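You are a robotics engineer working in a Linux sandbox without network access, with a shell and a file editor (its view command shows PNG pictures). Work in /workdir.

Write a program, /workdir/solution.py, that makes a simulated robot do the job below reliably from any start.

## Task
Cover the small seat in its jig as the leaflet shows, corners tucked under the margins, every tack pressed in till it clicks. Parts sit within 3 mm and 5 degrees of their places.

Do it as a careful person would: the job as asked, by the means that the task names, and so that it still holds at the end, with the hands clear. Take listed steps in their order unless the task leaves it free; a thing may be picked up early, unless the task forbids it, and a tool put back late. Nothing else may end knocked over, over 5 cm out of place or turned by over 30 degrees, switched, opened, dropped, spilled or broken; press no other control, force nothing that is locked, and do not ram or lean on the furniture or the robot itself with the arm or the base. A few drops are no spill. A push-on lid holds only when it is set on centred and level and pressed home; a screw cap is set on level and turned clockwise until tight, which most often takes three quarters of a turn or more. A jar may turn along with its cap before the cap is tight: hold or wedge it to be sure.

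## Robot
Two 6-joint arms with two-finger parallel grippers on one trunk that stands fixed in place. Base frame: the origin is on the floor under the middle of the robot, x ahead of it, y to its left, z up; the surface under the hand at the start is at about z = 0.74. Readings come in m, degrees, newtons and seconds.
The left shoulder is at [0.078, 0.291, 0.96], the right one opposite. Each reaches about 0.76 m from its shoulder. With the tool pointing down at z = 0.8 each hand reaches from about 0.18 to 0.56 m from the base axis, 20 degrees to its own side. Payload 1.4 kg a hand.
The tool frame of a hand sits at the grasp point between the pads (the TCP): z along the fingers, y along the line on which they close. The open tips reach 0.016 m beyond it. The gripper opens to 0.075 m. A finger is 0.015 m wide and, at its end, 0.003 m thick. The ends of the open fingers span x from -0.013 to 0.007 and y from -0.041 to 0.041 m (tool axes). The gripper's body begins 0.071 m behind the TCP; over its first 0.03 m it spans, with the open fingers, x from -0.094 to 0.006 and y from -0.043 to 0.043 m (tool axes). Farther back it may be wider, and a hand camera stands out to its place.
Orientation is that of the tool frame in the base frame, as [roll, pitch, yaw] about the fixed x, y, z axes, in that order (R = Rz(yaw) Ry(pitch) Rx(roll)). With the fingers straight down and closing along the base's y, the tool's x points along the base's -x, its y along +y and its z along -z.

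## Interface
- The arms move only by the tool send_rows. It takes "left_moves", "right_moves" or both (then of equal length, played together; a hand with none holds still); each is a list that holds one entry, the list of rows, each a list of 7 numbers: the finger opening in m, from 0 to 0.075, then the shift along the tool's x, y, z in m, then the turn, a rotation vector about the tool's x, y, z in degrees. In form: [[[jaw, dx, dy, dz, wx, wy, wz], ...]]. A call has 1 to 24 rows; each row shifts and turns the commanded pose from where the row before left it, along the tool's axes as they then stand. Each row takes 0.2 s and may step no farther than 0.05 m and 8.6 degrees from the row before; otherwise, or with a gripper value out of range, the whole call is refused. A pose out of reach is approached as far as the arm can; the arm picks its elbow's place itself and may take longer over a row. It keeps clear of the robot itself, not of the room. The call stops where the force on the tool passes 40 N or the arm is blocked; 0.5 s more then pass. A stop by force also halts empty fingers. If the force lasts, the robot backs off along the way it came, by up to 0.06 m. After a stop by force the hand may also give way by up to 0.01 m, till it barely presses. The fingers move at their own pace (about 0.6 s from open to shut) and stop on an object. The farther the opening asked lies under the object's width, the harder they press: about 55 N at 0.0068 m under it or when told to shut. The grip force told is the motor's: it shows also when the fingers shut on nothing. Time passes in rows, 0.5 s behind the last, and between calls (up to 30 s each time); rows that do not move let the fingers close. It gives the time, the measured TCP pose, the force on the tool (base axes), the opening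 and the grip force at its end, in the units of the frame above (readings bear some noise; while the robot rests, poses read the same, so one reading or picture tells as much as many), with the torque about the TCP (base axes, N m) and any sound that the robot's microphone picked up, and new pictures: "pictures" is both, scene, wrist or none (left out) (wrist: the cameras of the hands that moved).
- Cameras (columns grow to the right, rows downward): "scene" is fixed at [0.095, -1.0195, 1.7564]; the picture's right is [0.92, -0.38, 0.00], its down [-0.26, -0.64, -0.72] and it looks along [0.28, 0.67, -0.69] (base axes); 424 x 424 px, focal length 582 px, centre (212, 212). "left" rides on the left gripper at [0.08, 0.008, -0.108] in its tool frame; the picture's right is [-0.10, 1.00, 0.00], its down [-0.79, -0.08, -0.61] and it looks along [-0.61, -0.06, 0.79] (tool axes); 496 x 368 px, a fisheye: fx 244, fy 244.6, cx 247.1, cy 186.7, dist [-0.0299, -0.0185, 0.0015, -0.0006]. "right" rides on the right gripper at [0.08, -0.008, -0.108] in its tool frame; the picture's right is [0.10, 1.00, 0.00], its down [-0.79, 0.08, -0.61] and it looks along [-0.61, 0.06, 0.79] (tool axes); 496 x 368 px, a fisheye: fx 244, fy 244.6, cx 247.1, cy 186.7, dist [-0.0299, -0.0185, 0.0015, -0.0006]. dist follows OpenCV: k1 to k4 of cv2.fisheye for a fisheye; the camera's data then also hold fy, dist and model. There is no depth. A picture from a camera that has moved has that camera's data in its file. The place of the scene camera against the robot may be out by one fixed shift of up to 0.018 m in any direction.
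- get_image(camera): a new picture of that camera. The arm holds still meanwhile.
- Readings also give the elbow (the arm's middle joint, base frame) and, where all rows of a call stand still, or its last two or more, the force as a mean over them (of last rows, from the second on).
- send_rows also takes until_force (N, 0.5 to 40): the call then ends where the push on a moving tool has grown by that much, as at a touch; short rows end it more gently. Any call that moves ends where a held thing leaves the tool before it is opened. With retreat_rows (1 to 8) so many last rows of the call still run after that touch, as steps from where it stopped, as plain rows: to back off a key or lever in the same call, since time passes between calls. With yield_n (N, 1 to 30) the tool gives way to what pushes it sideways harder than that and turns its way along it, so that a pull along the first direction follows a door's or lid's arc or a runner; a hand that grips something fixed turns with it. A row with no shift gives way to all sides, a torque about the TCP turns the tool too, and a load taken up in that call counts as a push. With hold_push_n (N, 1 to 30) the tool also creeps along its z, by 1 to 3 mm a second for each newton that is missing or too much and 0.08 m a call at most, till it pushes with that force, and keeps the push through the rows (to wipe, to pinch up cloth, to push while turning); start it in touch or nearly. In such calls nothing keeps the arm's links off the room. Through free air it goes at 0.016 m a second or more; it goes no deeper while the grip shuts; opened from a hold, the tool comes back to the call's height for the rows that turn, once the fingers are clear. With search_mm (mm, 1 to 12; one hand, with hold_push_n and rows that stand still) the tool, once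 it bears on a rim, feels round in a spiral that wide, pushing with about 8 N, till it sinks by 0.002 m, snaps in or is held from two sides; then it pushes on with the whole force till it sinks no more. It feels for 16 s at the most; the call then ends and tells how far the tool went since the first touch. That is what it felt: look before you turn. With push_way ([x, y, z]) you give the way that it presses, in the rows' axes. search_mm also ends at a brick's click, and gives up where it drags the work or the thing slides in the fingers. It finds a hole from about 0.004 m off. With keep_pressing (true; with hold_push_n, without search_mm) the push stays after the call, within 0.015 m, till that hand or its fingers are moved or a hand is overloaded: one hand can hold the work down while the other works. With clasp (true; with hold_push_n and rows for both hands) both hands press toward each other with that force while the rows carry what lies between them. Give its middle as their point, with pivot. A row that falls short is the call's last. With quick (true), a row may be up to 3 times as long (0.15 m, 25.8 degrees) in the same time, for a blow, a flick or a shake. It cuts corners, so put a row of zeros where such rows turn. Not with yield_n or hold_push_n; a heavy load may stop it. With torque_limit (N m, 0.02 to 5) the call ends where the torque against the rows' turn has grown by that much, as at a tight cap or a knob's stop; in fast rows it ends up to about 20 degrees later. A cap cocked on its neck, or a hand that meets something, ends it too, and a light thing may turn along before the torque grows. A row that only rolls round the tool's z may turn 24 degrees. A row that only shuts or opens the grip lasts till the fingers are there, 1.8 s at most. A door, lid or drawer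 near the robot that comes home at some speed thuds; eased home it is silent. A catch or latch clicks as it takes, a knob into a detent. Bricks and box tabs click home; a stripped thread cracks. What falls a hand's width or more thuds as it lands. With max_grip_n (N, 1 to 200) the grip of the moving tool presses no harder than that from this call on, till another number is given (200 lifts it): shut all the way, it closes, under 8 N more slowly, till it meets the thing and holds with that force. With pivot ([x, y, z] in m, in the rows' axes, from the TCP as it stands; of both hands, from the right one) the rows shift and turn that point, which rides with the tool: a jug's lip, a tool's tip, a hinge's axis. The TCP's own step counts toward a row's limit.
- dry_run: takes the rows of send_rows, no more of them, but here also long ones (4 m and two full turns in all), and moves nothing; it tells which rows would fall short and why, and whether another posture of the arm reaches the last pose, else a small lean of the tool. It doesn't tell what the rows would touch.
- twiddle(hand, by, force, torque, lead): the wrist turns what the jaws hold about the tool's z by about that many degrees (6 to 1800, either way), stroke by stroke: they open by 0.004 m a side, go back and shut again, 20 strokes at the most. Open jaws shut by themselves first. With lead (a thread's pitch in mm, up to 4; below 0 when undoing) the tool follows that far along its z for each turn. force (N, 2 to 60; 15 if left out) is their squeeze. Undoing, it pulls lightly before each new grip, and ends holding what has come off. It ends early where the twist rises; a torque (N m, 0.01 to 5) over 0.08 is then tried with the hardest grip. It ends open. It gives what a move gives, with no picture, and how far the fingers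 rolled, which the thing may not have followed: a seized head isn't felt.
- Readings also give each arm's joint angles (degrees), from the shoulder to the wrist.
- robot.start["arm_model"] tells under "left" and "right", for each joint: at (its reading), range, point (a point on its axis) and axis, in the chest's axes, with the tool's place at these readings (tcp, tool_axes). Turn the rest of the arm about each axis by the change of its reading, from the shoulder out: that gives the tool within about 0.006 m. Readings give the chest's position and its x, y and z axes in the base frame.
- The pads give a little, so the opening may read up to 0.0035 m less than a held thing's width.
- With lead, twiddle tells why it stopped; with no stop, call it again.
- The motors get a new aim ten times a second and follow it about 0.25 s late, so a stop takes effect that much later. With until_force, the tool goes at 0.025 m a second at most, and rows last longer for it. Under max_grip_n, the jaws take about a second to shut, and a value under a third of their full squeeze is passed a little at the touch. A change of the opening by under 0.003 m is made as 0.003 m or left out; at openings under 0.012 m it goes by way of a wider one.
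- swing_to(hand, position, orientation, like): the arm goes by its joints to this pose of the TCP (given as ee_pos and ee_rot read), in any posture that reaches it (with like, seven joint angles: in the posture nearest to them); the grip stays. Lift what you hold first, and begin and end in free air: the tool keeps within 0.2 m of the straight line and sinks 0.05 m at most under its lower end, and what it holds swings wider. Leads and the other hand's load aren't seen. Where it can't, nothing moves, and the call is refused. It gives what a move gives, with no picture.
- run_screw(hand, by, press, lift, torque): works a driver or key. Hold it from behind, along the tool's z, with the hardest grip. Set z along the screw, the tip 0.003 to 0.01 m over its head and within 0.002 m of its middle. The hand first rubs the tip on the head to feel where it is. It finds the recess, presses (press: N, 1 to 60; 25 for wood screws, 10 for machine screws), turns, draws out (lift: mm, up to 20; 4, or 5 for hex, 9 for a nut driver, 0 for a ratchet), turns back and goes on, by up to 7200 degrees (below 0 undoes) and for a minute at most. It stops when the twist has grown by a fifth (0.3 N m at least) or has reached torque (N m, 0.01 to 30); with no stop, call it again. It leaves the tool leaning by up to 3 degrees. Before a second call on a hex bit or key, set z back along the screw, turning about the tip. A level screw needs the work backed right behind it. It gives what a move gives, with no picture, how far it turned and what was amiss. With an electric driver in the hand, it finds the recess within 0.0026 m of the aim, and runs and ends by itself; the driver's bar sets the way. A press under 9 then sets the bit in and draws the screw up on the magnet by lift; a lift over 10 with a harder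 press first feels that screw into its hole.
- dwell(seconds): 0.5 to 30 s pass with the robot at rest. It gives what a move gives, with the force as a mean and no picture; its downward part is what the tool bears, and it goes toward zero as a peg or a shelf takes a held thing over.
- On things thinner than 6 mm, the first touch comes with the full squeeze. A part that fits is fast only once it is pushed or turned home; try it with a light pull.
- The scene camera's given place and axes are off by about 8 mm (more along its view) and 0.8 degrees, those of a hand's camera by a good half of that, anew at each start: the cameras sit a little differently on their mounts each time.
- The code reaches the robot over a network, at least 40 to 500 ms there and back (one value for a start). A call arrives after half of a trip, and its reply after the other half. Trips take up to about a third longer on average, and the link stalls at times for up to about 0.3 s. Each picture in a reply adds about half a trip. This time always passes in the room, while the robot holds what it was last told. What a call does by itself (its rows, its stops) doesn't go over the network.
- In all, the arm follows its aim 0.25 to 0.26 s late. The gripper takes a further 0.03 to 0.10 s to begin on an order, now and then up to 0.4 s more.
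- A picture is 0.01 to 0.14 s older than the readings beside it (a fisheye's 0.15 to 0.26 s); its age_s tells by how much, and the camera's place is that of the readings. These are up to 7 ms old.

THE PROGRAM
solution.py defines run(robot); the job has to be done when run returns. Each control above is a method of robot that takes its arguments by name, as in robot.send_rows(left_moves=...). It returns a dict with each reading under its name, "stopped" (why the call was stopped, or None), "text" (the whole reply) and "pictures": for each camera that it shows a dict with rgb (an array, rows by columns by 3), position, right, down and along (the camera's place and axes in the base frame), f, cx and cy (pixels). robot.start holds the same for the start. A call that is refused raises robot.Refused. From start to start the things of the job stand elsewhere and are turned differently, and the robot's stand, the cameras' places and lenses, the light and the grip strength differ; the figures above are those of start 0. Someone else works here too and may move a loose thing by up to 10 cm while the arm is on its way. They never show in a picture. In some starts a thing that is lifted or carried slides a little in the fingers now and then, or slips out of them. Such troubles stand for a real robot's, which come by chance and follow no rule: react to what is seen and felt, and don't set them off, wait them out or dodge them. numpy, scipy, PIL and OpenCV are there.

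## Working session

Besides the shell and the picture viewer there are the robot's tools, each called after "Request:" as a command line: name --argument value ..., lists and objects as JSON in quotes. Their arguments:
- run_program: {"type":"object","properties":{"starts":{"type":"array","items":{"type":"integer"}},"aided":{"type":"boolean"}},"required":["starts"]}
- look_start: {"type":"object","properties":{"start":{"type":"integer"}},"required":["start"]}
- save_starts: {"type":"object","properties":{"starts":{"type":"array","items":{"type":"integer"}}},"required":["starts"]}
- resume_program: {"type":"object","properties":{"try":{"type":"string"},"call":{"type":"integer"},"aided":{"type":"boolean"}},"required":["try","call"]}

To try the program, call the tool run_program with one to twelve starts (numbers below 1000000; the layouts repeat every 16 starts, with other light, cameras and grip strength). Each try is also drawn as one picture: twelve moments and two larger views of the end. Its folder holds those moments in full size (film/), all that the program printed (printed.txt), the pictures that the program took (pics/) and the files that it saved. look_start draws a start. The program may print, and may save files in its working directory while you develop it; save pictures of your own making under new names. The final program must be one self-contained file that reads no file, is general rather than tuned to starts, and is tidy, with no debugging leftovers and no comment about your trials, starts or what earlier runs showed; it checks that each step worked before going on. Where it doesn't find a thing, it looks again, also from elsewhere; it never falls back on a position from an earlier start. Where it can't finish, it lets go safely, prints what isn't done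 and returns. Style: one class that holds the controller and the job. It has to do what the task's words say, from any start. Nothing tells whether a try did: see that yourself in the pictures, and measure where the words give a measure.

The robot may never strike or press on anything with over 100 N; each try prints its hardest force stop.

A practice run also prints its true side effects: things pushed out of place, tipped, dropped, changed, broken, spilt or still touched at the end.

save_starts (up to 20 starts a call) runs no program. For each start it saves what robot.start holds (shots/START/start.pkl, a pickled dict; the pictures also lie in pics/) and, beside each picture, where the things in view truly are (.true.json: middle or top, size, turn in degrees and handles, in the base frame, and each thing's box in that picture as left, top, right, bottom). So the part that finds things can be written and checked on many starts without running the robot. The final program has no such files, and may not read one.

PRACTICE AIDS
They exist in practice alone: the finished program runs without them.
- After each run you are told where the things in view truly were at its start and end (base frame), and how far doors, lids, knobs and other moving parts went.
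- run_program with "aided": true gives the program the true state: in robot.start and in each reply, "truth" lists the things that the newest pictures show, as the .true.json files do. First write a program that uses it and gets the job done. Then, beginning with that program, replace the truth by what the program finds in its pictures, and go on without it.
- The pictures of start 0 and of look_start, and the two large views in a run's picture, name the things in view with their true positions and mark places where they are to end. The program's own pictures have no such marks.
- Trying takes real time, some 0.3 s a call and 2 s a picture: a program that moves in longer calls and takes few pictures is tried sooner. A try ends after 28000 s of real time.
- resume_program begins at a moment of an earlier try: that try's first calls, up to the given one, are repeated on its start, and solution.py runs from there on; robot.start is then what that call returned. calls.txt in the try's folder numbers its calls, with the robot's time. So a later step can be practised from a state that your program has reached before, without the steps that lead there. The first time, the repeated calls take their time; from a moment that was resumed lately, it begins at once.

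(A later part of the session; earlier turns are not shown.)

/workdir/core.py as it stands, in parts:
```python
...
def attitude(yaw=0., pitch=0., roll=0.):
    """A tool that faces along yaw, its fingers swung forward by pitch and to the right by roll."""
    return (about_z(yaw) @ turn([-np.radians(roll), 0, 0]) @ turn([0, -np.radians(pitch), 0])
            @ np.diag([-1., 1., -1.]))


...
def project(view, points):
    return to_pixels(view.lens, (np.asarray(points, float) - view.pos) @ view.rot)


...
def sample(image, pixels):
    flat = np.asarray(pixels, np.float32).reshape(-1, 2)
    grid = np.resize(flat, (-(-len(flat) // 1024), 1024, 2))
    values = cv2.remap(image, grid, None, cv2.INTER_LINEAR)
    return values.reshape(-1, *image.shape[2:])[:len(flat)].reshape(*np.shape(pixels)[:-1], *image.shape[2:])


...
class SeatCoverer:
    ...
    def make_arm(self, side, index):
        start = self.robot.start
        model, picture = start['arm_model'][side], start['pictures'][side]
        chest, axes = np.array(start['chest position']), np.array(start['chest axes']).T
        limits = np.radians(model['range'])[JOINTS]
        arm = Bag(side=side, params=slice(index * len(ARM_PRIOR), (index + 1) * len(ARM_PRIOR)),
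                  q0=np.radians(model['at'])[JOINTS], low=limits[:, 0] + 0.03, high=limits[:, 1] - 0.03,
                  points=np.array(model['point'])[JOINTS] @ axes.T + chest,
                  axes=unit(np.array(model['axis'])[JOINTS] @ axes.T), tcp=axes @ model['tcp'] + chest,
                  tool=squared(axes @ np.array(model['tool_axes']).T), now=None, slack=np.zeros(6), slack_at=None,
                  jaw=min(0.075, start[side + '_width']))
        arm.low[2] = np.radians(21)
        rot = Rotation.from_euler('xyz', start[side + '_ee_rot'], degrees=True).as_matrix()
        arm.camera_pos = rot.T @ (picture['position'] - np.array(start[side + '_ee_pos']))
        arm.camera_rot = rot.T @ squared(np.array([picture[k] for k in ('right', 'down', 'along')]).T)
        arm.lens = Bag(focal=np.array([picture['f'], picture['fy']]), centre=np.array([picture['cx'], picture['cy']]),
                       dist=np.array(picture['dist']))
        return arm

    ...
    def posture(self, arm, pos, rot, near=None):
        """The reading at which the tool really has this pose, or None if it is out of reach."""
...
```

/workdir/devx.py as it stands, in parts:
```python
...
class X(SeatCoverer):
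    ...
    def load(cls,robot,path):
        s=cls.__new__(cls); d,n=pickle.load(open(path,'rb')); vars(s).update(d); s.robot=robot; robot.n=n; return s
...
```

```bash
cd /workdir; cat devx.py; cat solution.py; cat mont.py; ls runs runs/008_start14 start0 start0/pics
```

```text
import sys, pickle, os, traceback
sys.path.insert(0,'/workdir')
from core import *
np.set_printoptions(precision=4,suppress=True,linewidth=200)
class Rec:
    "records calls"
    def __init__(s,robot):
        s.r=robot; s.start=robot.start; s.Refused=robot.Refused; s.log=[('start',{},robot.start)]; s.n=0; s.truth=robot.start.get('truth')
    def __getattr__(s,name):
        def f(**k):
            r=getattr(s.r,name)(**k); s.n+=1; s.log.append((name,k,r))
            if 'truth' in r: s.truth=r['truth']
            return r
        return f
OUT=None
def say(*a):
    global OUT
    if OUT is None: OUT=open('out.txt','w')
    print(*a,file=OUT,flush=True)
class X(SeatCoverer):
    def tru(s,name):
        return [t for t in s.robot.truth if name in t['name']]
    def loc(s,c): return s.heading.T@(np.array(c)-s.origin)
    def rep(s,arm,tag=''):
        p,R=s.tool(arm); r=s.reply
        extra=[l for l in r['text'].split('\n') if not l.startswith(('left','right','chest','time_s'))]
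        say(f'#{s.robot.n}',tag,'t',r['time_s'],'p',np.round(p*1000,1),'lag',np.round((arm.now.pos-arm.aim[0])*1000,1),'F',arm.force,'w',arm.width,r[arm.side+'_grip_force'],*extra)
    def flaps(s): say('   flaps',{t['name'].replace(' linen',''):t['now'] for t in s.tru('linen') if 'now' in t})
    def save(s,name):
        d={k:v for k,v in vars(s).items() if k!='robot'}
        for v in s.sightings: v.rgb=None
        pickle.dump((d,s.robot.n),open(name+'.pkl','wb')); say('CHECKPOINT',name,s.robot.n)
    @classmethod
    def load(cls,robot,path):
        s=cls.__new__(cls); d,n=pickle.load(open(path,'rb')); vars(s).update(d); s.robot=robot; robot.n=n; return s
    def snap(s,side): return s.robot.get_image(camera=side)
    def look(s,arm,reach=0.004):
        v=s.picture(arm); H=wood_holes(v.rgb); m=[]
        for k in (0,5): 
            mm=s.hole_marks(v,H,None,RACK_HOLES[k:k+5],reach)
            if len(mm)>=(4 if reach>0.01 else 1): m+=mm
        if s.ply is not None:
            mm=s.hole_marks(v,H,s.ply,PLY_HOLES,reach)
            if len(mm)>=(5 if reach>0.01 else 1): m+=mm
        p0=s.tool(arm)[0]; n=s.learn(v,m); say('   look',arm.side,len(H),len(m),n,'jump',np.round((s.tool(arm)[0]-p0)*1000,1))
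        return v
    def joint_move(s,arm,pos,rot,**k):
        g=s.posture(arm,np.array(pos,float),rot)
        if g is None: raise Trouble('reach')
        rows=[]; n=int(np.abs(g.q-arm.now.q).max()/0.12)+1
        for t in np.arange(1,n+1)/n:
            p,R=forward(arm,arm.now.q+t*(g.q-arm.now.q))[:2]
            rows+=s.rows_to(arm,p,R,0.048)
        return s.send(arm,rows,**k)
    def survey(s):
        ply=s.tru('ply')[0]['centre']; s.origin=np.array([ply[0]-0.025,ply[1]+0.305,0.752])
        s.ply=s.new_part([0.025,-0.305,0.017,0,0,0],[0.0003,0.0003,0.0003,0.002,0.002,0.002])
        for side,sg in (('right',-1),('left',1)):
            a=s.arms[side]; a.jaw=0.02
            for i,(x,y,z,yaw,pitch) in enumerate([(-0.12,0.3,0.17,0,0),(-0.08,0.3,0.11,0,0),(-0.12,0.26,0.10,60,10),(-0.12,0.3,0.10,-70,5),(-0.12,0.3,0.07,0,25),(-0.14,0.22,0.09,-20,-15),(-0.12,0.1,0.14,-60,15),(-0.12,0.3,0.14,0,0)]):
                try: s.joint_move(a,(x,sg*y,z),attitude(sg*yaw,pitch))
                except Trouble: say('skip',i); continue
                s.look(a,0.02 if i<4 else 0.008)
            x=s.fit[a.params]; sd=np.sqrt(np.diag(s.covariance))[a.params]
            say(side,np.degrees(x[ZERO]).round(2),(x[SHIFT]*1000).round(1),(sd[SHIFT]*1000).round(1),np.degrees(x[TURN]).round(2),(x[BASE]*1000).round(1),np.degrees(x[TILT]).round(2))
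def main(robot,f):
    rec=Rec(robot)
    try: f(rec)
    except Exception: say(traceback.format_exc()); print('EXC')
    finally: pickle.dump(rec.log,open('log.pkl','wb'))
def cam_at(s,arm,cam,R):
    return np.array(cam)-R@arm.camera_pos,R
import sys; sys.path.insert(0,'/workdir')
from devx import *
def job(r):
    s=X(r); s.survey(); s.save('surveyed'); L,Rt=s.arms['left'],s.arms['right']
    out=[]
    def shot(p,R,jaw):
        L.jaw=jaw; s.joint_move(L,s.loc(p),R); s.grip(L,jaw); out.append((s.snap('scene')['pictures']['scene'],s.tool(L),L.width)); s.rep(L)
    shot((0.3,0.45,0.95),attitude(24),0)
    shot((0.07,0.63,0.93),attitude(24),0)
    shot((0.10,0.645,0.93),attitude(24),0)
    shot((0.07,0.63,0.95),attitude(24),0)
    shot((0.07,0.63,0.93),attitude(114),0)
    shot((0.07,0.63,0.93),attitude(114),0.075)
    shot((0.07,0.63,0.93),attitude(114),0.024)
    pickle.dump((out,s.origin),open('views.pkl','wb'))
    # touch probing on the ply top (z=0.017), near its front edge
    s.grip(Rt,0)
    for pitch in (0,15,30,40,-20):
        R=attitude(0,pitch); p=np.array([-0.035,-0.335,0.017+0.016])
        s.move(Rt,(p+[0,0,0.03],R)); s.look(Rt); s.move(Rt,(p+[0,0,0.006],R),step=0.01); s.look(Rt)
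        for k in range(7):
            s.nudge(Rt,[0,0,-0.003],rest=2); s.rep(Rt,f'pitch {pitch}')
        s.look(Rt); s.rep(Rt); s.move(Rt,(p+[0,0,0.03],R))
    R=attitude(0,15)
    s.move(Rt,(p+[0,0,0.012],R)); s.move(Rt,(p+[0,0,-0.04],R),step=0.003,until_force=6); s.rep(Rt,'until6')
    s.nudge(Rt,[0,0,0],rest=2); s.rep(Rt,'rest')
    for f in (5,10,20,30):
        s.nudge(Rt,[0,0,0],rest=8,hold_push_n=f,push_way=list(map(float,Rt.now.rot.T@[0,0,-1]))); s.rep(Rt,f'hold {f}')
    s.nudge(Rt,[0,0,0],rest=2); s.rep(Rt,'rest')
    s.move(Rt,(p+[0,0,0.03],R),rest=1); s.rep(Rt,'up')
def run(robot): main(robot,job)
import sys
from PIL import Image, ImageDraw
def mont(files,out,cols=3,scale=1.0,crop=None):
    ims=[Image.open(f).convert('RGB') for f in files]
    if crop: ims=[i.crop(crop) for i in ims]
    ims=[i.resize((int(i.width*scale),int(i.height*scale)),Image.BICUBIC) for i in ims]
    w=max(i.width for i in ims);h=max(i.height for i in ims)
    W=Image.new('RGB',(w*cols,h*((len(ims)+cols-1)//cols)))
    for k,i in enumerate(ims):
        ImageDraw.Draw(i).text((2,2),files[k].split('/')[-1],fill=(255,255,0))
        W.paste(i,((k%cols)*w,(k//cols)*h))
    W.save(out)
if __name__=='__main__':
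    a=sys.argv; crop=None
    if a[1].startswith('crop='): crop=tuple(map(int,a[1][5:].split(','))); a=a[1:]
    mont(a[4:],a[1],int(a[2]),float(a[3]),crop)
runs:
002_start1
003_start0
004_start0
005_start0
005_start7
006_start0
006_start4
007_start0
008_start14

runs/008_start14:
calls.txt
film
film.png
log.pkl
out.txt
pics
printed.txt
solution.py
surveyed.pkl
views.pkl

start0:
pics

start0/pics:
000_left.json
000_left.png
000_right.json
000_right.png
000_scene.json
000_scene.png
```

View /workdir/start0/pics/000_scene.png

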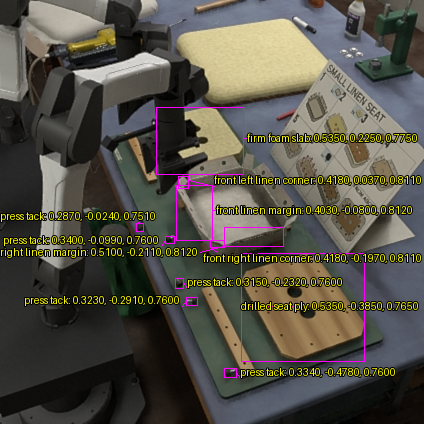

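```bash
cd /workdir; ls shots/0 shots/0/pics pics; python3 - <<'E'
import json,glob
for f in sorted(glob.glob('shots/0/**/*scene*.true.json',recursive=True)):
    d=json.load(open(f)); 
    for t in (d if isinstance(d,list) else d.get('things',d)): print(t)
E
ls runs/008_start14/pics | head -60; cat runs/008_start14/printed.txt | head -30
```

```text
pics:

shots/0:
pics
start.pkl

shots/0/pics:
000_left.json
000_left.png
000_left.true.json
000_right.json
000_right.png
000_right.true.json
000_scene.json
000_scene.png
000_scene.true.json
{'name': 'firm foam slab', 'centre': [0.535, 0.225, 0.775], 'size': [0.237, 0.187, 0.03], 'yaw': -90.0, 'tilt': 0, 'foot_top_z': [0.76, 0.79], 'box': [156, 107, 243, 174]}
{'name': 'drilled seat ply', 'centre': [0.535, -0.385, 0.765], 'size': [0.238, 0.188, 0.009], 'yaw': -90.0, 'tilt': 0, 'foot_top_z': [0.76, 0.769], 'box': [241, 253, 364, 361]}
{'name': 'press tack', 'centre': [0.369, 0.065, 0.76], 'size': [0.016, 0.016, 0.022], 'yaw': 102.0, 'tilt': 91, 'foot_top_z': [0.752, 0.768]}
{'name': 'press tack', 'centre': [0.4, 0.233, 0.76], 'size': [0.016, 0.016, 0.022], 'yaw': 176.0, 'tilt': 91, 'foot_top_z': [0.752, 0.768]}
{'name': 'press tack', 'centre': [0.331, 0.334, 0.76], 'size': [0.016, 0.016, 0.022], 'yaw': -90.0, 'tilt': 91, 'foot_top_z': [0.752, 0.768]}
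{'name': 'press tack', 'centre': [0.453, 0.385, 0.748], 'size': [0.016, 0.016, 0.022], 'yaw': 67.0, 'tilt': 91, 'foot_top_z': [0.74, 0.756]}
{'name': 'press tack', 'centre': [0.41, 0.267, 0.76], 'size': [0.016, 0.016, 0.022], 'yaw': 49.0, 'tilt': 91, 'foot_top_z': [0.752, 0.768]}
{'name': 'press tack', 'centre': [0.34, -0.099, 0.76], 'size': [0.016, 0.016, 0.022], 'yaw': -162.0, 'tilt': 91, 'foot_top_z': [0.752, 0.768], 'box': [165, 236, 174, 243]}
{'name': 'press tack', 'centre': [0.287, -0.024, 0.751], 'size': [0.016, 0.016, 0.022], 'yaw': 170.0, 'tilt': 180, 'foot_top_z': [0.74, 0.762], 'box': [136, 223, 143, 231]}
{'name': 'press tack', 'centre': [0.334, -0.478, 0.76], 'size': [0.016, 0.016, 0.022], 'yaw': 177.0, 'tilt': 91, 'foot_top_z': [0.752, 0.768], 'box': [224, 368, 236, 377]}
{'name': 'press tack', 'centre': [0.323, -0.291, 0.76], 'size': [0.016, 0.016, 0.022], 'yaw': -22.0, 'tilt': 91, 'foot_top_z': [0.752, 0.768], 'box': [186, 297, 197, 305]}
{'name': 'press tack', 'centre': [0.315, -0.232, 0.76], 'size': [0.016, 0.016, 0.022], 'yaw': -87.0, 'tilt': 91, 'foot_top_z': [0.752, 0.768], 'box': [175, 278, 183, 288]}
{'name': 'front linen margin', 'centre': [0.403, -0.08, 0.812], 'moves': 'turns', 'axis': [0.0, 1.0, 0.0], 'pivot': [0.413, -0.08, 0.798], 'now': -35.1, 'shut_open': [-60.0, 93.0], 'box': [176, 185, 212, 240]}
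{'name': 'front right linen corner', 'centre': [0.418, -0.197, 0.811], 'moves': 'turns', 'axis': [-0.71, 0.71, 0.0], 'pivot': [0.425, -0.19, 0.796], 'now': -35.1, 'shut_open': [-60.0, 93.0], 'box': [210, 240, 224, 247]}
{'name': 'front left linen corner', 'centre': [0.418, 0.037, 0.811], 'moves': 'turns', 'axis': [0.71, 0.71, 0.0], 'pivot': [0.425, 0.03, 0.796], 'now': -35.1, 'shut_open': [-60.0, 93.0], 'box': [178, 176, 188, 188]}
{'name': 'right linen margin', 'centre': [0.51, -0.211, 0.812], 'moves': 'turns', 'axis': [-1.0, 0.0, 0.0], 'pivot': [0.51, -0.202, 0.798], 'now': -35.1, 'shut_open': [-60.0, 93.0], 'box': [224, 227, 283, 246]}
000_left.json
000_left.png
000_right.json
000_right.png
000_scene.json
000_scene.png
002_right.json
002_right.png
004_right.json
004_right.png
007_right.json
007_right.png
010_right.json
010_right.png
012_right.json
012_right.png
015_right.json
015_right.png
017_right.json
017_right.png
020_right.json
020_right.png
022_left.json
022_left.png
024_left.json
024_left.png
027_left.json
027_left.png
030_left.json
030_left.png
032_left.json
032_left.png
035_left.json
035_left.png
037_left.json
037_left.png
040_left.json
040_left.png
043_scene.json
043_scene.png
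046_scene.json
046_scene.png
049_scene.json
049_scene.png
052_scene.json
052_scene.png
055_scene.json
055_scene.png
058_scene.json
058_scene.png
061_scene.json
061_scene.png
064_right.json
064_right.png
067_right.json
067_right.png
077_right.json
077_right.png
080_right.json
080_right.png
```

```bash
cd /workdir; python3 mont.py v/a.png 3 1.0 runs/008_start14/pics/0{02,04,07,15,22,24,27,35,37}_*.png; ls runs/007_start0/pics runs/007_start0/film runs/003_start0/pics runs/004_start0/pics | tr '\n' ' '
```

```text
runs/003_start0/pics: 000_left.json 000_left.png 000_right.json 000_right.png 000_scene.json 000_scene.png 001_right.json 001_right.png 025_right.json 025_right.png 028_right.json 028_right.png 029_right.json 029_right.png  runs/004_start0/pics: 000_left.json 000_left.png 000_right.json 000_right.png 000_scene.json 000_scene.png 001_right.json 001_right.png 002_right.json 002_right.png 003_right.json 003_right.png 005_right.json 005_right.png 006_right.json 006_right.png 007_right.json 007_right.png 008_right.json 008_right.png 010_right.json 010_right.png 011_right.json 011_right.png 012_right.json 012_right.png 013_right.json 013_right.png 015_left.json 015_left.png 016_left.json 016_left.png 017_left.json 017_left.png 018_left.json 018_left.png 020_left.json 020_left.png 021_left.json 021_left.png 022_left.json 022_left.png 024_left.json 024_left.png 025_left.json 025_left.png 026_left.json 026_left.png 027_left.json 027_left.png  runs/007_start0/film: 00_0s.png 01_13s.png 02_20s.png 03_32s.png 04_47s.png 05_54s.png 06_65s.png 07_70s.png 08_83s.png 09_95s.png 10_101s.png 11_114s.png  runs/007_start0/pics: 041_left.json 041_left.png 046_right.json 046_right.png 047_left.json 047_left.png 049_right.json 049_right.png 051_left.json 051_left.png 053_right.json 053_right.png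 054_left.json 054_left.png 057_right.json 057_right.png 058_left.json 058_left.png 061_right.json 061_right.png 062_left.json 062_left.png 066_right.json 066_right.png 067_left.json 067_left.png 073_right.json 073_right.png 074_left.json 074_left.png 078_right.json 078_right.png 079_left.json 079_left.png 082_right.json 082_right.png 083_left.json 083_left.png 085_right.json 085_right.png 086_left.json 086_left.png 089_right.json 089_right.png 090_left.json 090_left.png 092_right.json 092_right.png 093_left.json 093_left.png 
```

View /workdir/v/a.png

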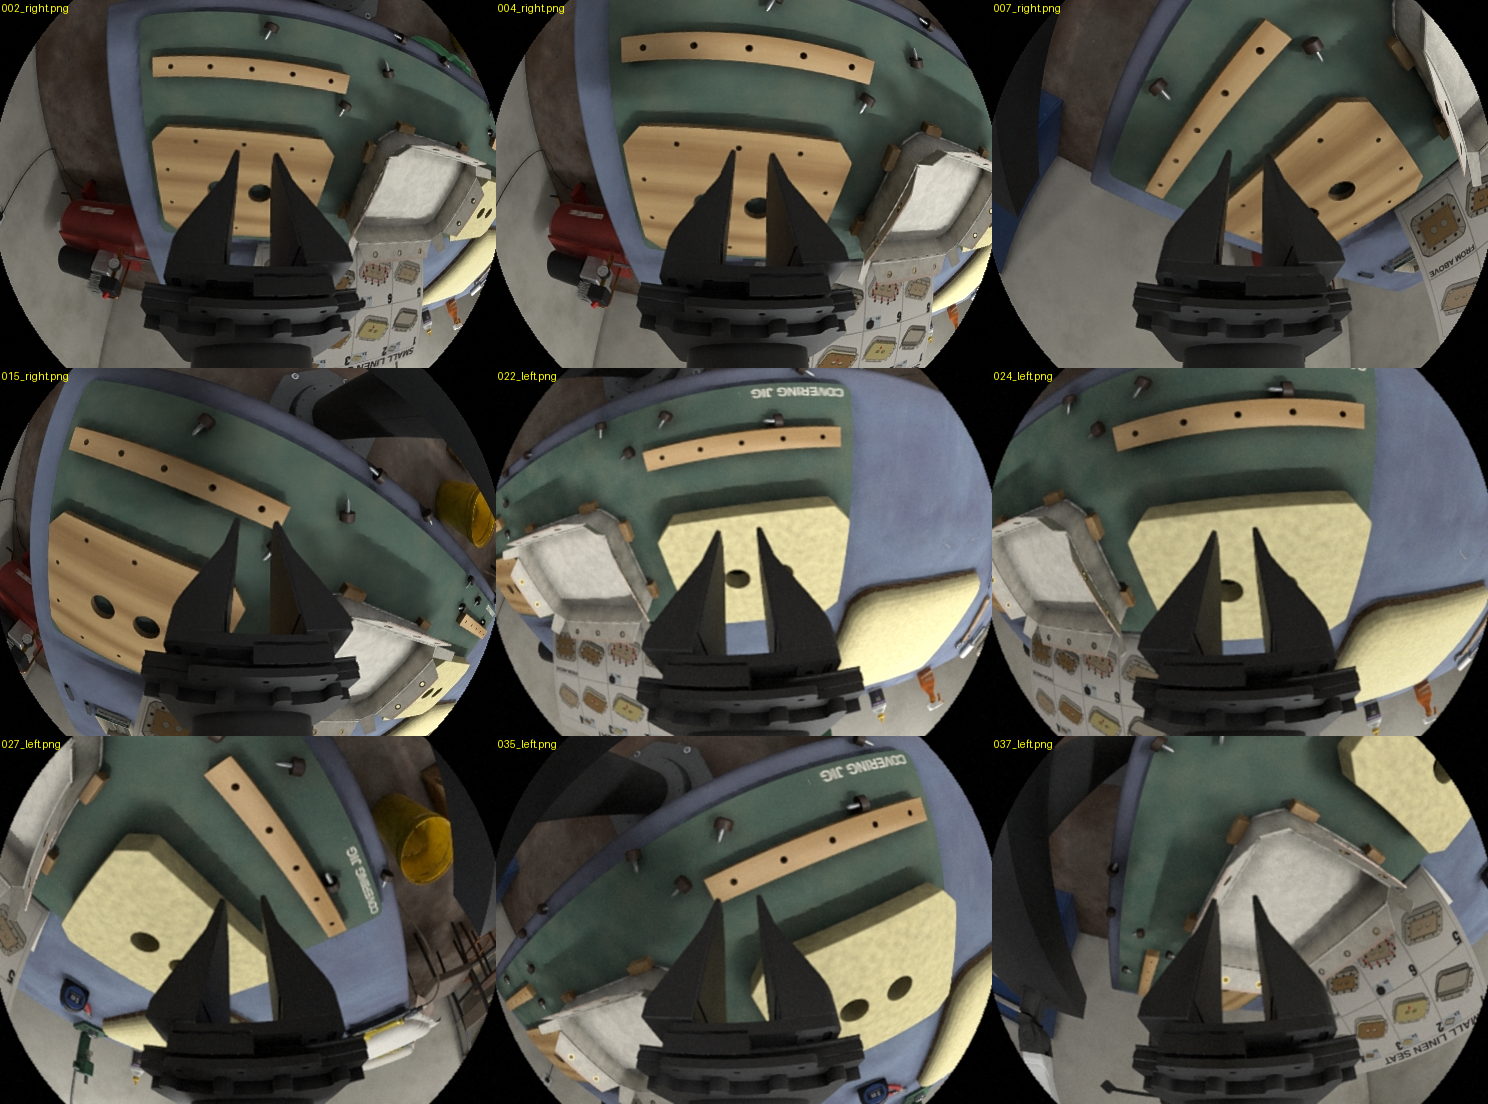

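```bash
cd /workdir; cat > t2.py <<'E'
import pickle,cv2,numpy as np
from core import *
np.set_printoptions(precision=4,suppress=True)
out,origin=pickle.load(open('runs/008_start14/views.pkl','rb'))
ims=[]
for k in (2,3,5):
    pic,(p,R),w=out[k]
    A=np.array([pic[n] for n in ('right','down','along')]).T; c=np.array(pic['position'])-origin
    print(k,R.T@(c-p),w)
    view=Bag(pos=c,rot=A,lens=Bag(focal=np.array([pic['f']]*2),centre=np.array([pic['cx'],pic['cy']]),dist=None))
    s=0.0004
    a=np.arange(-0.14,0.14,s); z=np.arange(-0.28,0.05,s)
    AA,ZZ=np.meshgrid(a,z)
    P=np.stack([AA,0*AA,ZZ],-1) if k<4 else np.stack([0*AA,AA,ZZ],-1)
    im=sample(pic['rgb'].astype(np.float32),project(view,p+P@R.T))
    im=(255*(im/255)**0.6).astype(np.uint8).copy()
    for g in np.arange(-0.14,0.14,0.02):
        x=int(round((g+0.14)/s)); im[::4,x]=(255,0,0) if abs(g)>1e-6 else (0,255,0); cv2.putText(im,str(int(round(g*1000))),(x+1,10),0,0.35,(255,255,0))
    for g in np.arange(-0.28,0.05,0.02):
        y=int(round((g+0.28)/s)); im[y,::4]=(255,0,0) if abs(g)>1e-6 else (0,255,0); cv2.putText(im,str(int(round(g*1000))),(0,y-1),0,0.35,(255,255,0))
    ims.append(im)
cv2.imwrite('v/a.png',np.hstack([ims[0],ims[2]])[...,::-1])
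E
python3 t2.py
```

```text
2 [ 0.0338  0.2634 -0.1322] 0.0Traceback (most recent call last):
  File "/workdir/t2.py", line 18, in <module>
    x=int(round((g+0.14)/s)); im[::4,x]=(255,0,0) if abs(g)>1e-6 else (0,255,0); cv2.putText(im,str(int(round(g*1000))),(x+1,10),0,0.35,(255,255,0))
                              ~~^^^^^^^
IndexError: index 700 is out of bounds for axis 1 with size 700
```

View /workdir/v/a.png

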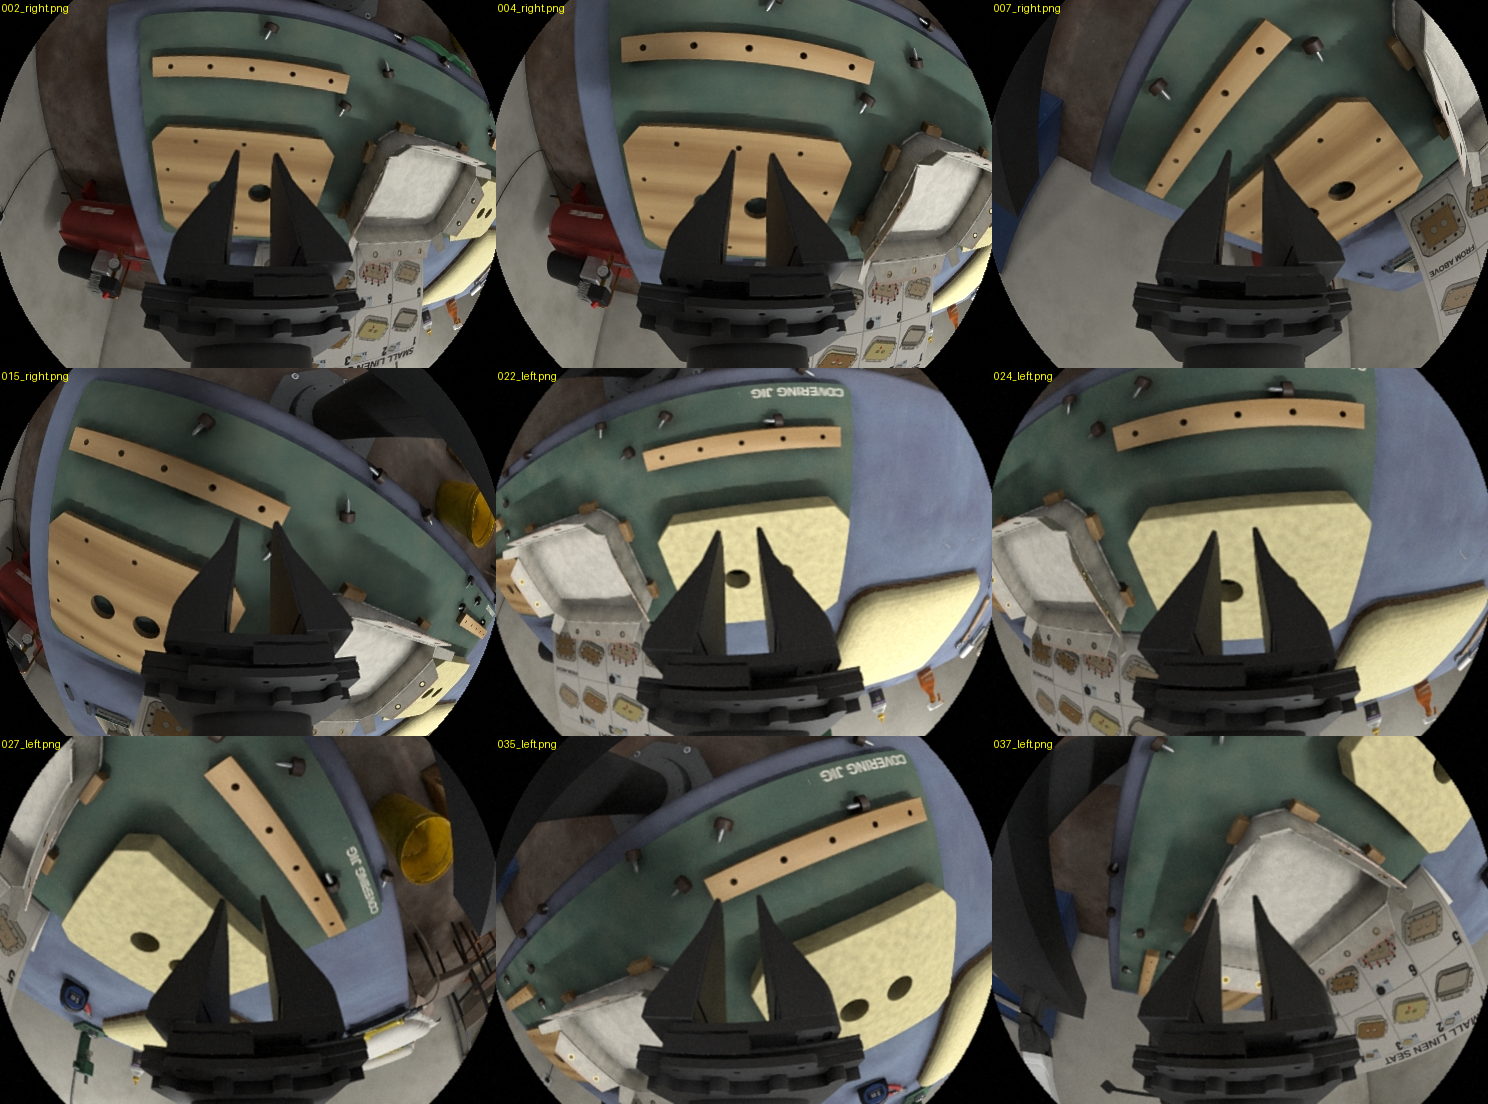

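```bash
cd /workdir; sed -i 's/np.arange(-0.14,0.14,0.02)/np.arange(-0.14,0.13,0.02)/' t2.py; python3 t2.py && echo ok
```

```text
2 [ 0.0338  0.2634 -0.1322] 0.0
3 [ 0.0051  0.2652 -0.1131] 0.0
5 [-0.2667  0.0046 -0.1326] 0.0749
ok
```

View /workdir/v/a.png

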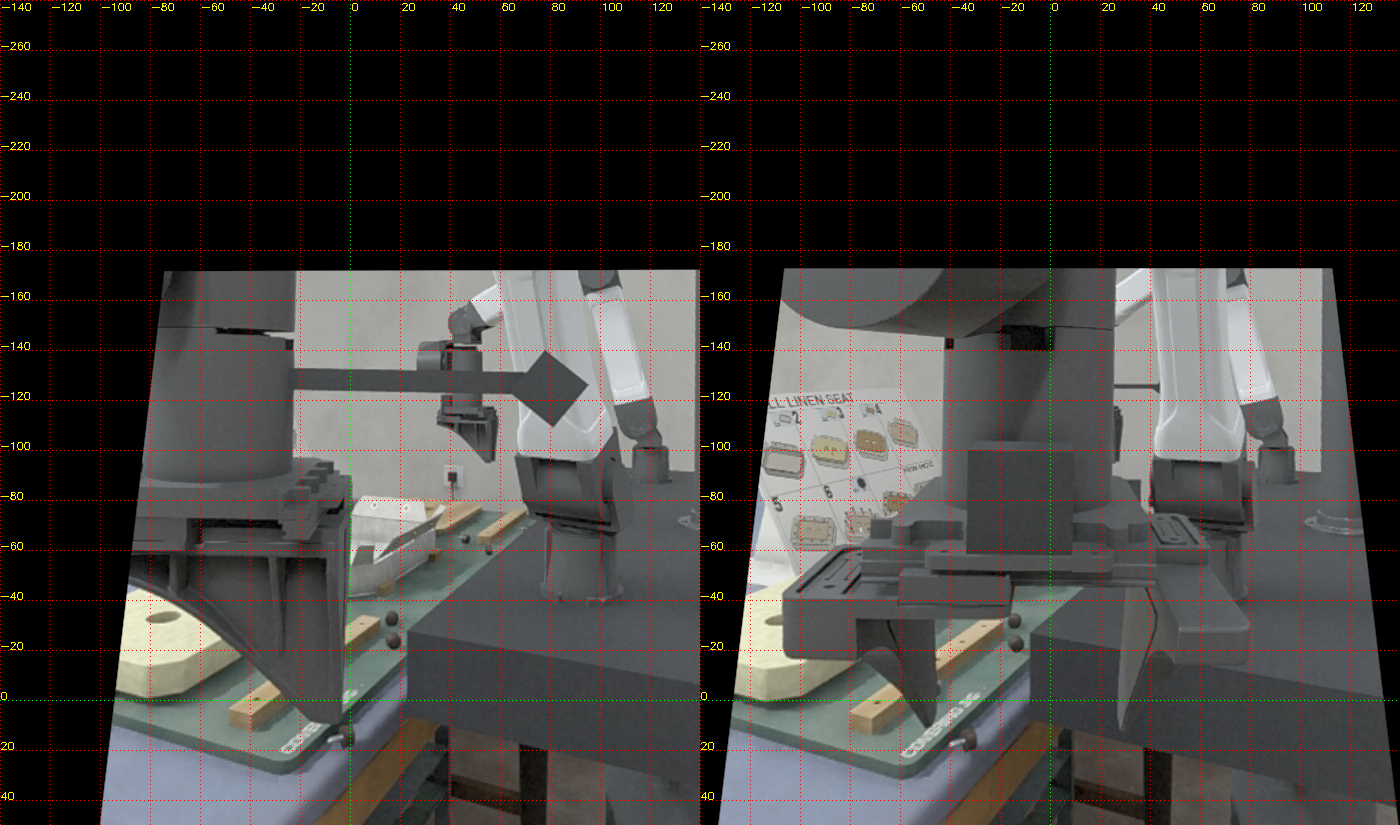

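```bash
cd /workdir; python3 - <<'E'
import json,glob,numpy as np
for s in range(16):
    T={}
    for f in glob.glob(f'shots/{s}/pics/*.true.json'):
        d=json.load(open(f))
        for t in (d if isinstance(d,list) else d.get('things',d)): T[(t['name'],tuple(t['centre']))]=t
    ply=[t for t in T.values() if 'ply' in t['name']]; foam=[t for t in T.values() if 'foam' in t['name']]
    o=np.array(ply[0]['centre'])-[0.025,-0.305,0.013] if ply else np.array(foam[0]['centre'])-[0.025,0.305,0.023]
    L=sorted([(np.round((np.array(t['centre'])-o)*1000).astype(int).tolist(),t['tilt']) for t in T.values() if 'tack' in t['name']],key=lambda a:a[0][1])
    print(s,o[:2].round(2),' '.join(f"({c[0]},{c[1]}"+('' if c[2]==8 else f',z{c[2]}')+('' if abs(t-91)<2 else f',t{t}')+')' for c,t in L))
E
python3 mont.py crop=230,0,460,130 v/a.png 2 3 runs/008_start14/pics/0{04,07}_*.png; python3 mont.py crop=50,0,280,130 v/b.png 2 3 runs/008_start14/pics/0{24,35}_*.png; python3 mont.py crop=200,0,430,180 v/c.png 2 3 runs/008_start14/pics/0{27,35}_*.png;  python3 mont.py v/d.png 1 1 v/a.png v/b.png v/c.png
```

```text
0 [ 0.51 -0.08] (-176,-398) (-187,-211) (-195,-152) (-170,-19) (-223,56,z-1,t180) (-141,145) (-110,313) (-100,347) (-179,414) (-57,465,z-4)
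1 [ 0.56 -0.03] (-219,-390,z-4) (-183,-337) (-108,-304) (-132,-145) (-137,-47) (-188,32) (-224,113,z-4) (-162,180) (-195,361) (-141,441)
2 [ 0.51 -0.03] (-167,-474,z-4) (-179,-368) (-178,-215) (-153,-176) (-159,-112) (-226,58,z-4) (-220,145,z-2,t107) (-198,243) (-144,260,z14,t0) (-156,471,z-4)
3 [ 0.51 -0.13] (-144,-469,z-4) (-128,-431) (-186,-329) (-231,-274,z-1,t180) (-143,-179) (-180,-36) (-136,-1) (-225,239,z-4) (-225,292,z-4) (-155,460,z-1,t180)
4 [ 0.51 -0.18] (-204,-401) (-112,-400) (-225,-315,z-1,t180) (-141,-142) (-222,-122,z-4) (-190,4) (-102,240) (-221,264,z-2,t103) (-111,312) (-185,322)
5 [ 0.51 -0.03] (-101,-349) (-171,-330) (-220,-164,z-1,t180) (-207,-67) (-143,33) (-206,50) (-196,328) (-226,415,z-4) (-48,452,z-4) (-79,456,z-4)
6 [ 0.46 -0.03] (-199,-395) (-100,-373) (-190,-206) (-190,-172) (-203,-133) (-195,50) (-199,192) (-189,271) (-225,338,z-4) (-126,463,z-4)
7 [ 0.46 -0.08] (-218,-345,z-4) (-117,-278) (-116,-187) (-189,-97) (-154,21) (-195,137) (-104,226) (-187,250) (-194,305) (-120,419)
8 [ 0.46 -0.08] (-181,-415) (-116,-392) (-114,-353) (-110,-264) (-203,-56) (-160,60) (-213,69) (-105,213) (-103,346) (-187,410)
9 [ 0.51 -0.03] (-222,-420,z-4) (-209,-293) (-214,-252) (-148,-142) (-199,-44) (-222,180,z-4) (-121,297) (-185,326) (-191,398) (-100,399)
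10 [ 0.46 -0.08] (-185,-441) (-98,-427) (-203,-366) (-228,-252,z-4) (-226,-136,z-1,t180) (-231,262,z-4) (-190,275) (-102,322) (-124,468,z-4) (-161,479,z-4)
11 [ 0.51 -0.03] (-180,-461,z-4) (-180,-282) (-199,-229) (-89,-215) (-78,-164) (-127,155) (-225,261,z-4) (-110,290) (-189,355) (-202,464,z-4)
12 [ 0.51 -0.13] (-94,-341) (-173,-280) (-175,-206) (-108,-148) (-166,-119) (-184,3) (-170,160) (-97,240) (-175,299) (-179,524,z-4)
13 [ 0.56 -0.03] (-107,-369) (-175,-357) (-187,-323) (-102,-320) (-192,-271) (-151,58) (-202,206) (-116,256) (-93,312) (-139,465,z-4)
14 [0.46 0.02] (-190,-291) (-111,-188) (-178,-140) (-228,-124,z-4) (-227,-26,z-4) (-202,141) (-159,168) (-188,224) (-166,342) (-225,388,z-4)
15 [ 0.51 -0.08] (-207,-307) (-94,-290) (-173,-155) (-131,-121) (-167,-32) (-162,9) (-199,77) (-222,157,z-4) (-104,261) (-106,467,z-4)
```

View /workdir/v/d.png

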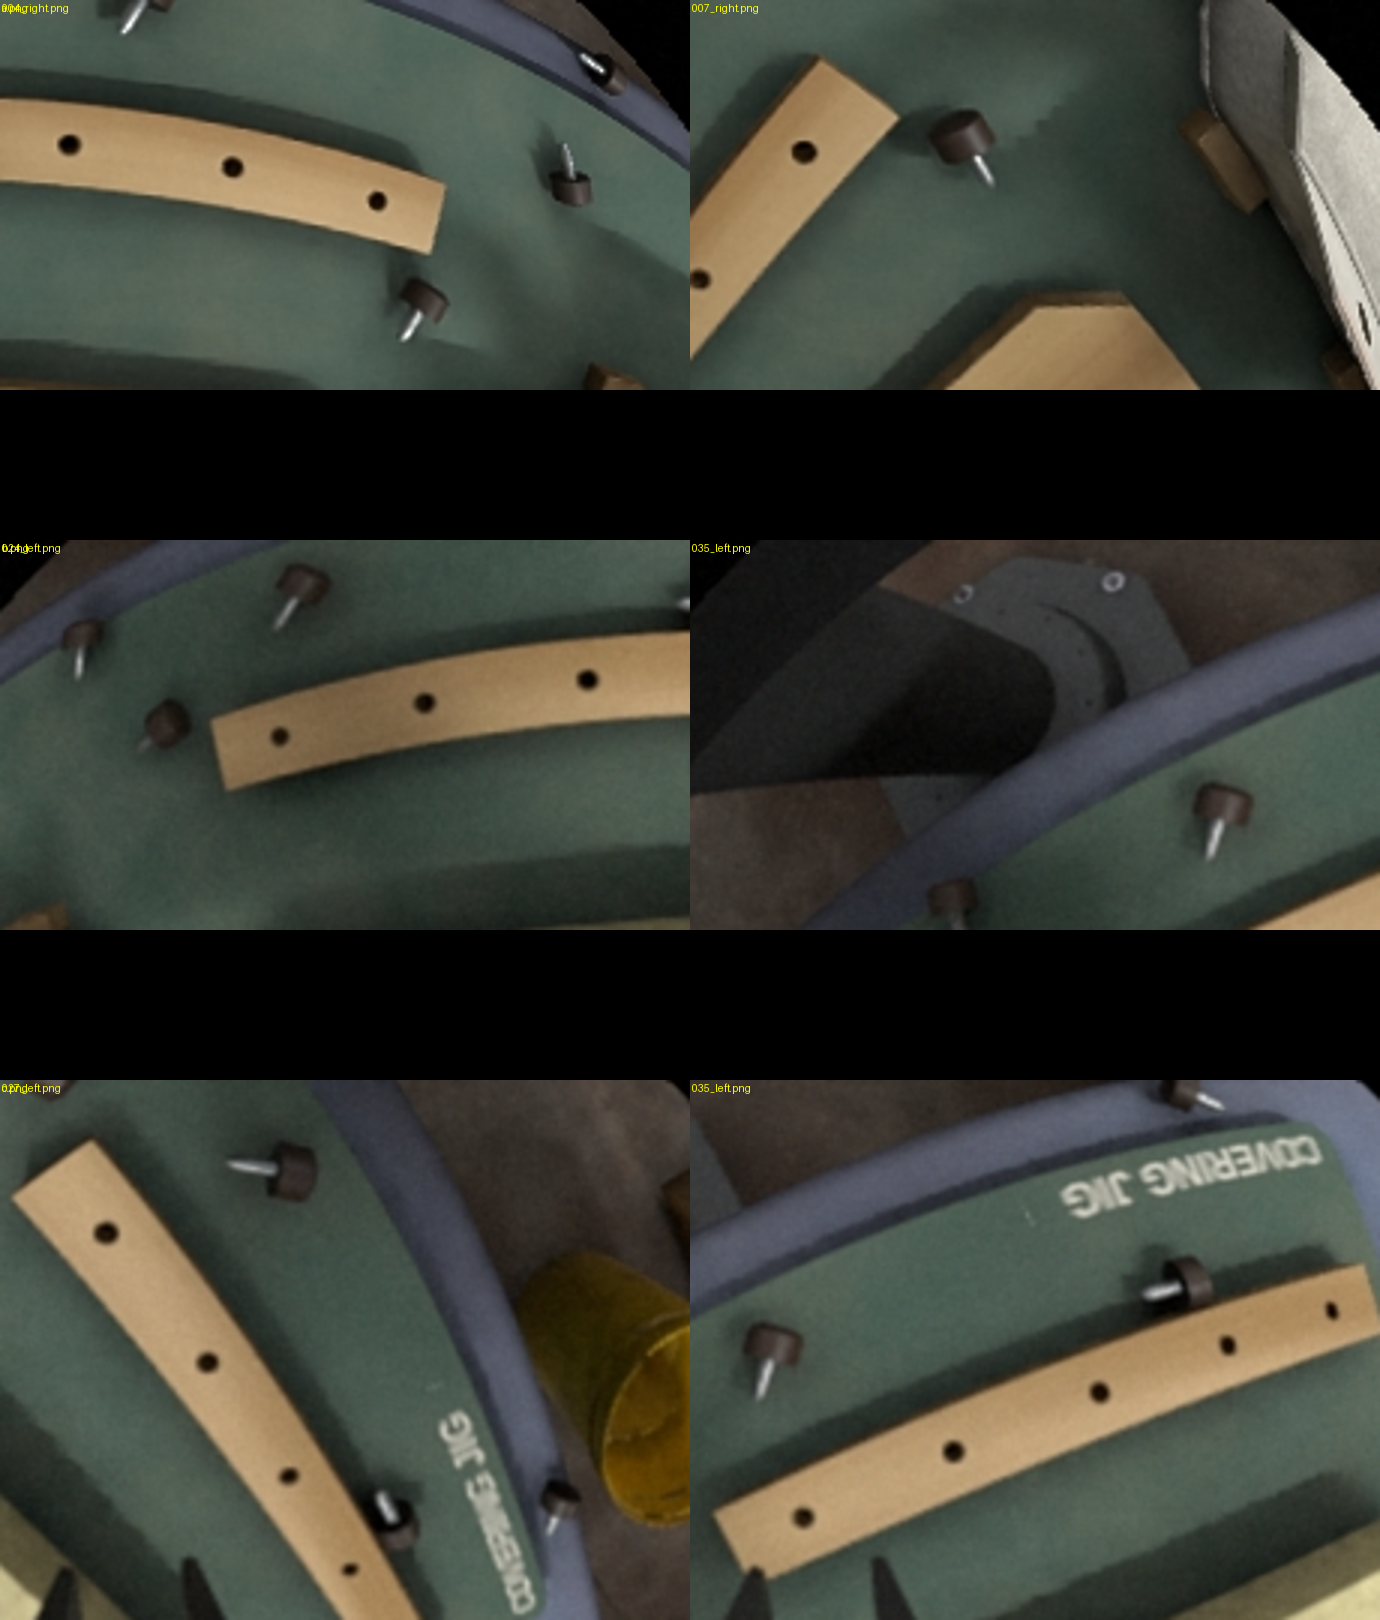

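```bash
cd /workdir; cat > t3.py <<'E'
import pickle,numpy as np
from devx import *
class F: pass
r=F(); r.start=pickle.load(open('shots/0/start.pkl','rb'))
s=X(r); a=s.arms['right']
print(np.degrees(a.low).round(),np.degrees(a.high).round(),a.points.round(3),a.axes.round(2),a.tcp)
for Jx in (0.46,0.51,0.56):
  for by in (-0.3,-0.15):
    s.origin=np.array([Jx,by,0.752])
    print('Jx',Jx,'base y',by)
    for name,p,pitches in (('rack',(-0.145,0,0.04),(30,45,55,-45)),('stage',(-0.185,0,0.018),(-25,-35,-42,40)),('stage2',(-0.1,0,0.018),(-25,-35,-42))):
        for pitch in pitches:
            print('  %6s %4d '%(name,pitch),''.join('#' if s.posture(a,np.array(p),attitude(yaw,pitch)) is not None else '.' for yaw in range(-170,171,10)))
print(' '*14,''.join('|' if yaw%90==0 else ' ' for yaw in range(-170,171,10)))
E
python3 t3.py
```

```text
[-146.  -86.   21.  -86.    4. -116.] [171. 116. 173.  86. 176. 116.] [[ 0.06  -0.3    0.919]
 [ 0.077 -0.29   0.96 ]
 [ 0.142 -0.249  1.213]
 [ 0.356 -0.117  1.213]
 [ 0.39  -0.096  1.139]
 [ 0.356 -0.116  1.103]] [[ 0.    0.    1.  ]
 [-0.53  0.85  0.  ]
 [-0.53  0.85  0.  ]
 [-0.53  0.85  0.  ]
 [-0.85 -0.53 -0.  ]
 [-0.    0.   -1.  ]] [ 0.3123 -0.1159  0.9724]
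Jx 0.46 base y -0.3
    rack   30  .......#####################.......
    rack   45  ........###################........
    rack   55  .........######.....######.........
    rack  -45  ...#############################...
   stage  -25  ...#############################...
   stage  -35  ...#############################...
   stage  -42  ...#############################...
   stage   40  ........#######.....#######........
  stage2  -25  ....###########################....
  stage2  -35  ....###########################....
  stage2  -42  ....###########.....###########....
Jx 0.46 base y -0.15
    rack   30  ..........#####################....
    rack   45  ...........###################.....
    rack   55  ............#################......
    rack  -45  .......##########.......##########.
   stage  -25  .......############################
   stage  -35  .......############################
   stage  -42  .......############################
   stage   40  ...........####################....
  stage2  -25  .......##########################..
  stage2  -35  .......###########.....##########..
  stage2  -42  .......#########.........#########.
Jx 0.51 base y -0.3
    rack   30  .......#####################.......
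    rack   45  ........###################........
    rack   55  .........#################.........
    rack  -45  ....#########.........#########....
   stage  -25  ....###########################....
   stage  -35  ....###########################....
   stage  -42  ...#############################...
   stage   40  ........###################........
  stage2  -25  ....###########################....
  stage2  -35  ....##########.......##########....
  stage2  -42  ....########...........########....
Jx 0.51 base y -0.15
    rack   30  ..........#####################....
    rack   45  ...........###################.....
    rack   55  ...........##################......
    rack  -45  .......########...........#######..
   stage  -25  .......###########################.
   stage  -35  .......###########################.
   stage  -42  .......###########.....###########.
   stage   40  ...........###################.....
  stage2  -25  .......###########....###########..
  stage2  -35  .......########..........########..
  stage2  -42  .......#######............#######..
Jx 0.56 base y -0.3
    rack   30  .......#####################.......
    rack   45  ........###################........
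    rack   55  .........#################.........
    rack  -45  ....########...........########....
   stage  -25  ....###########################....
   stage  -35  ....###########################....
   stage  -42  ....##########.......##########....
   stage   40  ........###################........
  stage2  -25  .....#########.......#########.....
  stage2  -35  .....#######...........#######.....
  stage2  -42  .....######.............######.....
Jx 0.56 base y -0.15
    rack   30  .........#####################.....
    rack   45  ..........###################......
    rack   55  ...........##################......
    rack  -45  .......######..............######..
   stage  -25  .......##########################..
   stage  -35  .......##########......##########..
   stage  -42  .......########..........########..
   stage   40  ..........####################.....
  stage2  -25  .......#######...........#######...
  stage2  -35  .......######.............######...
  stage2  -42  .......#####...............#####...
                       |        |        |        
```

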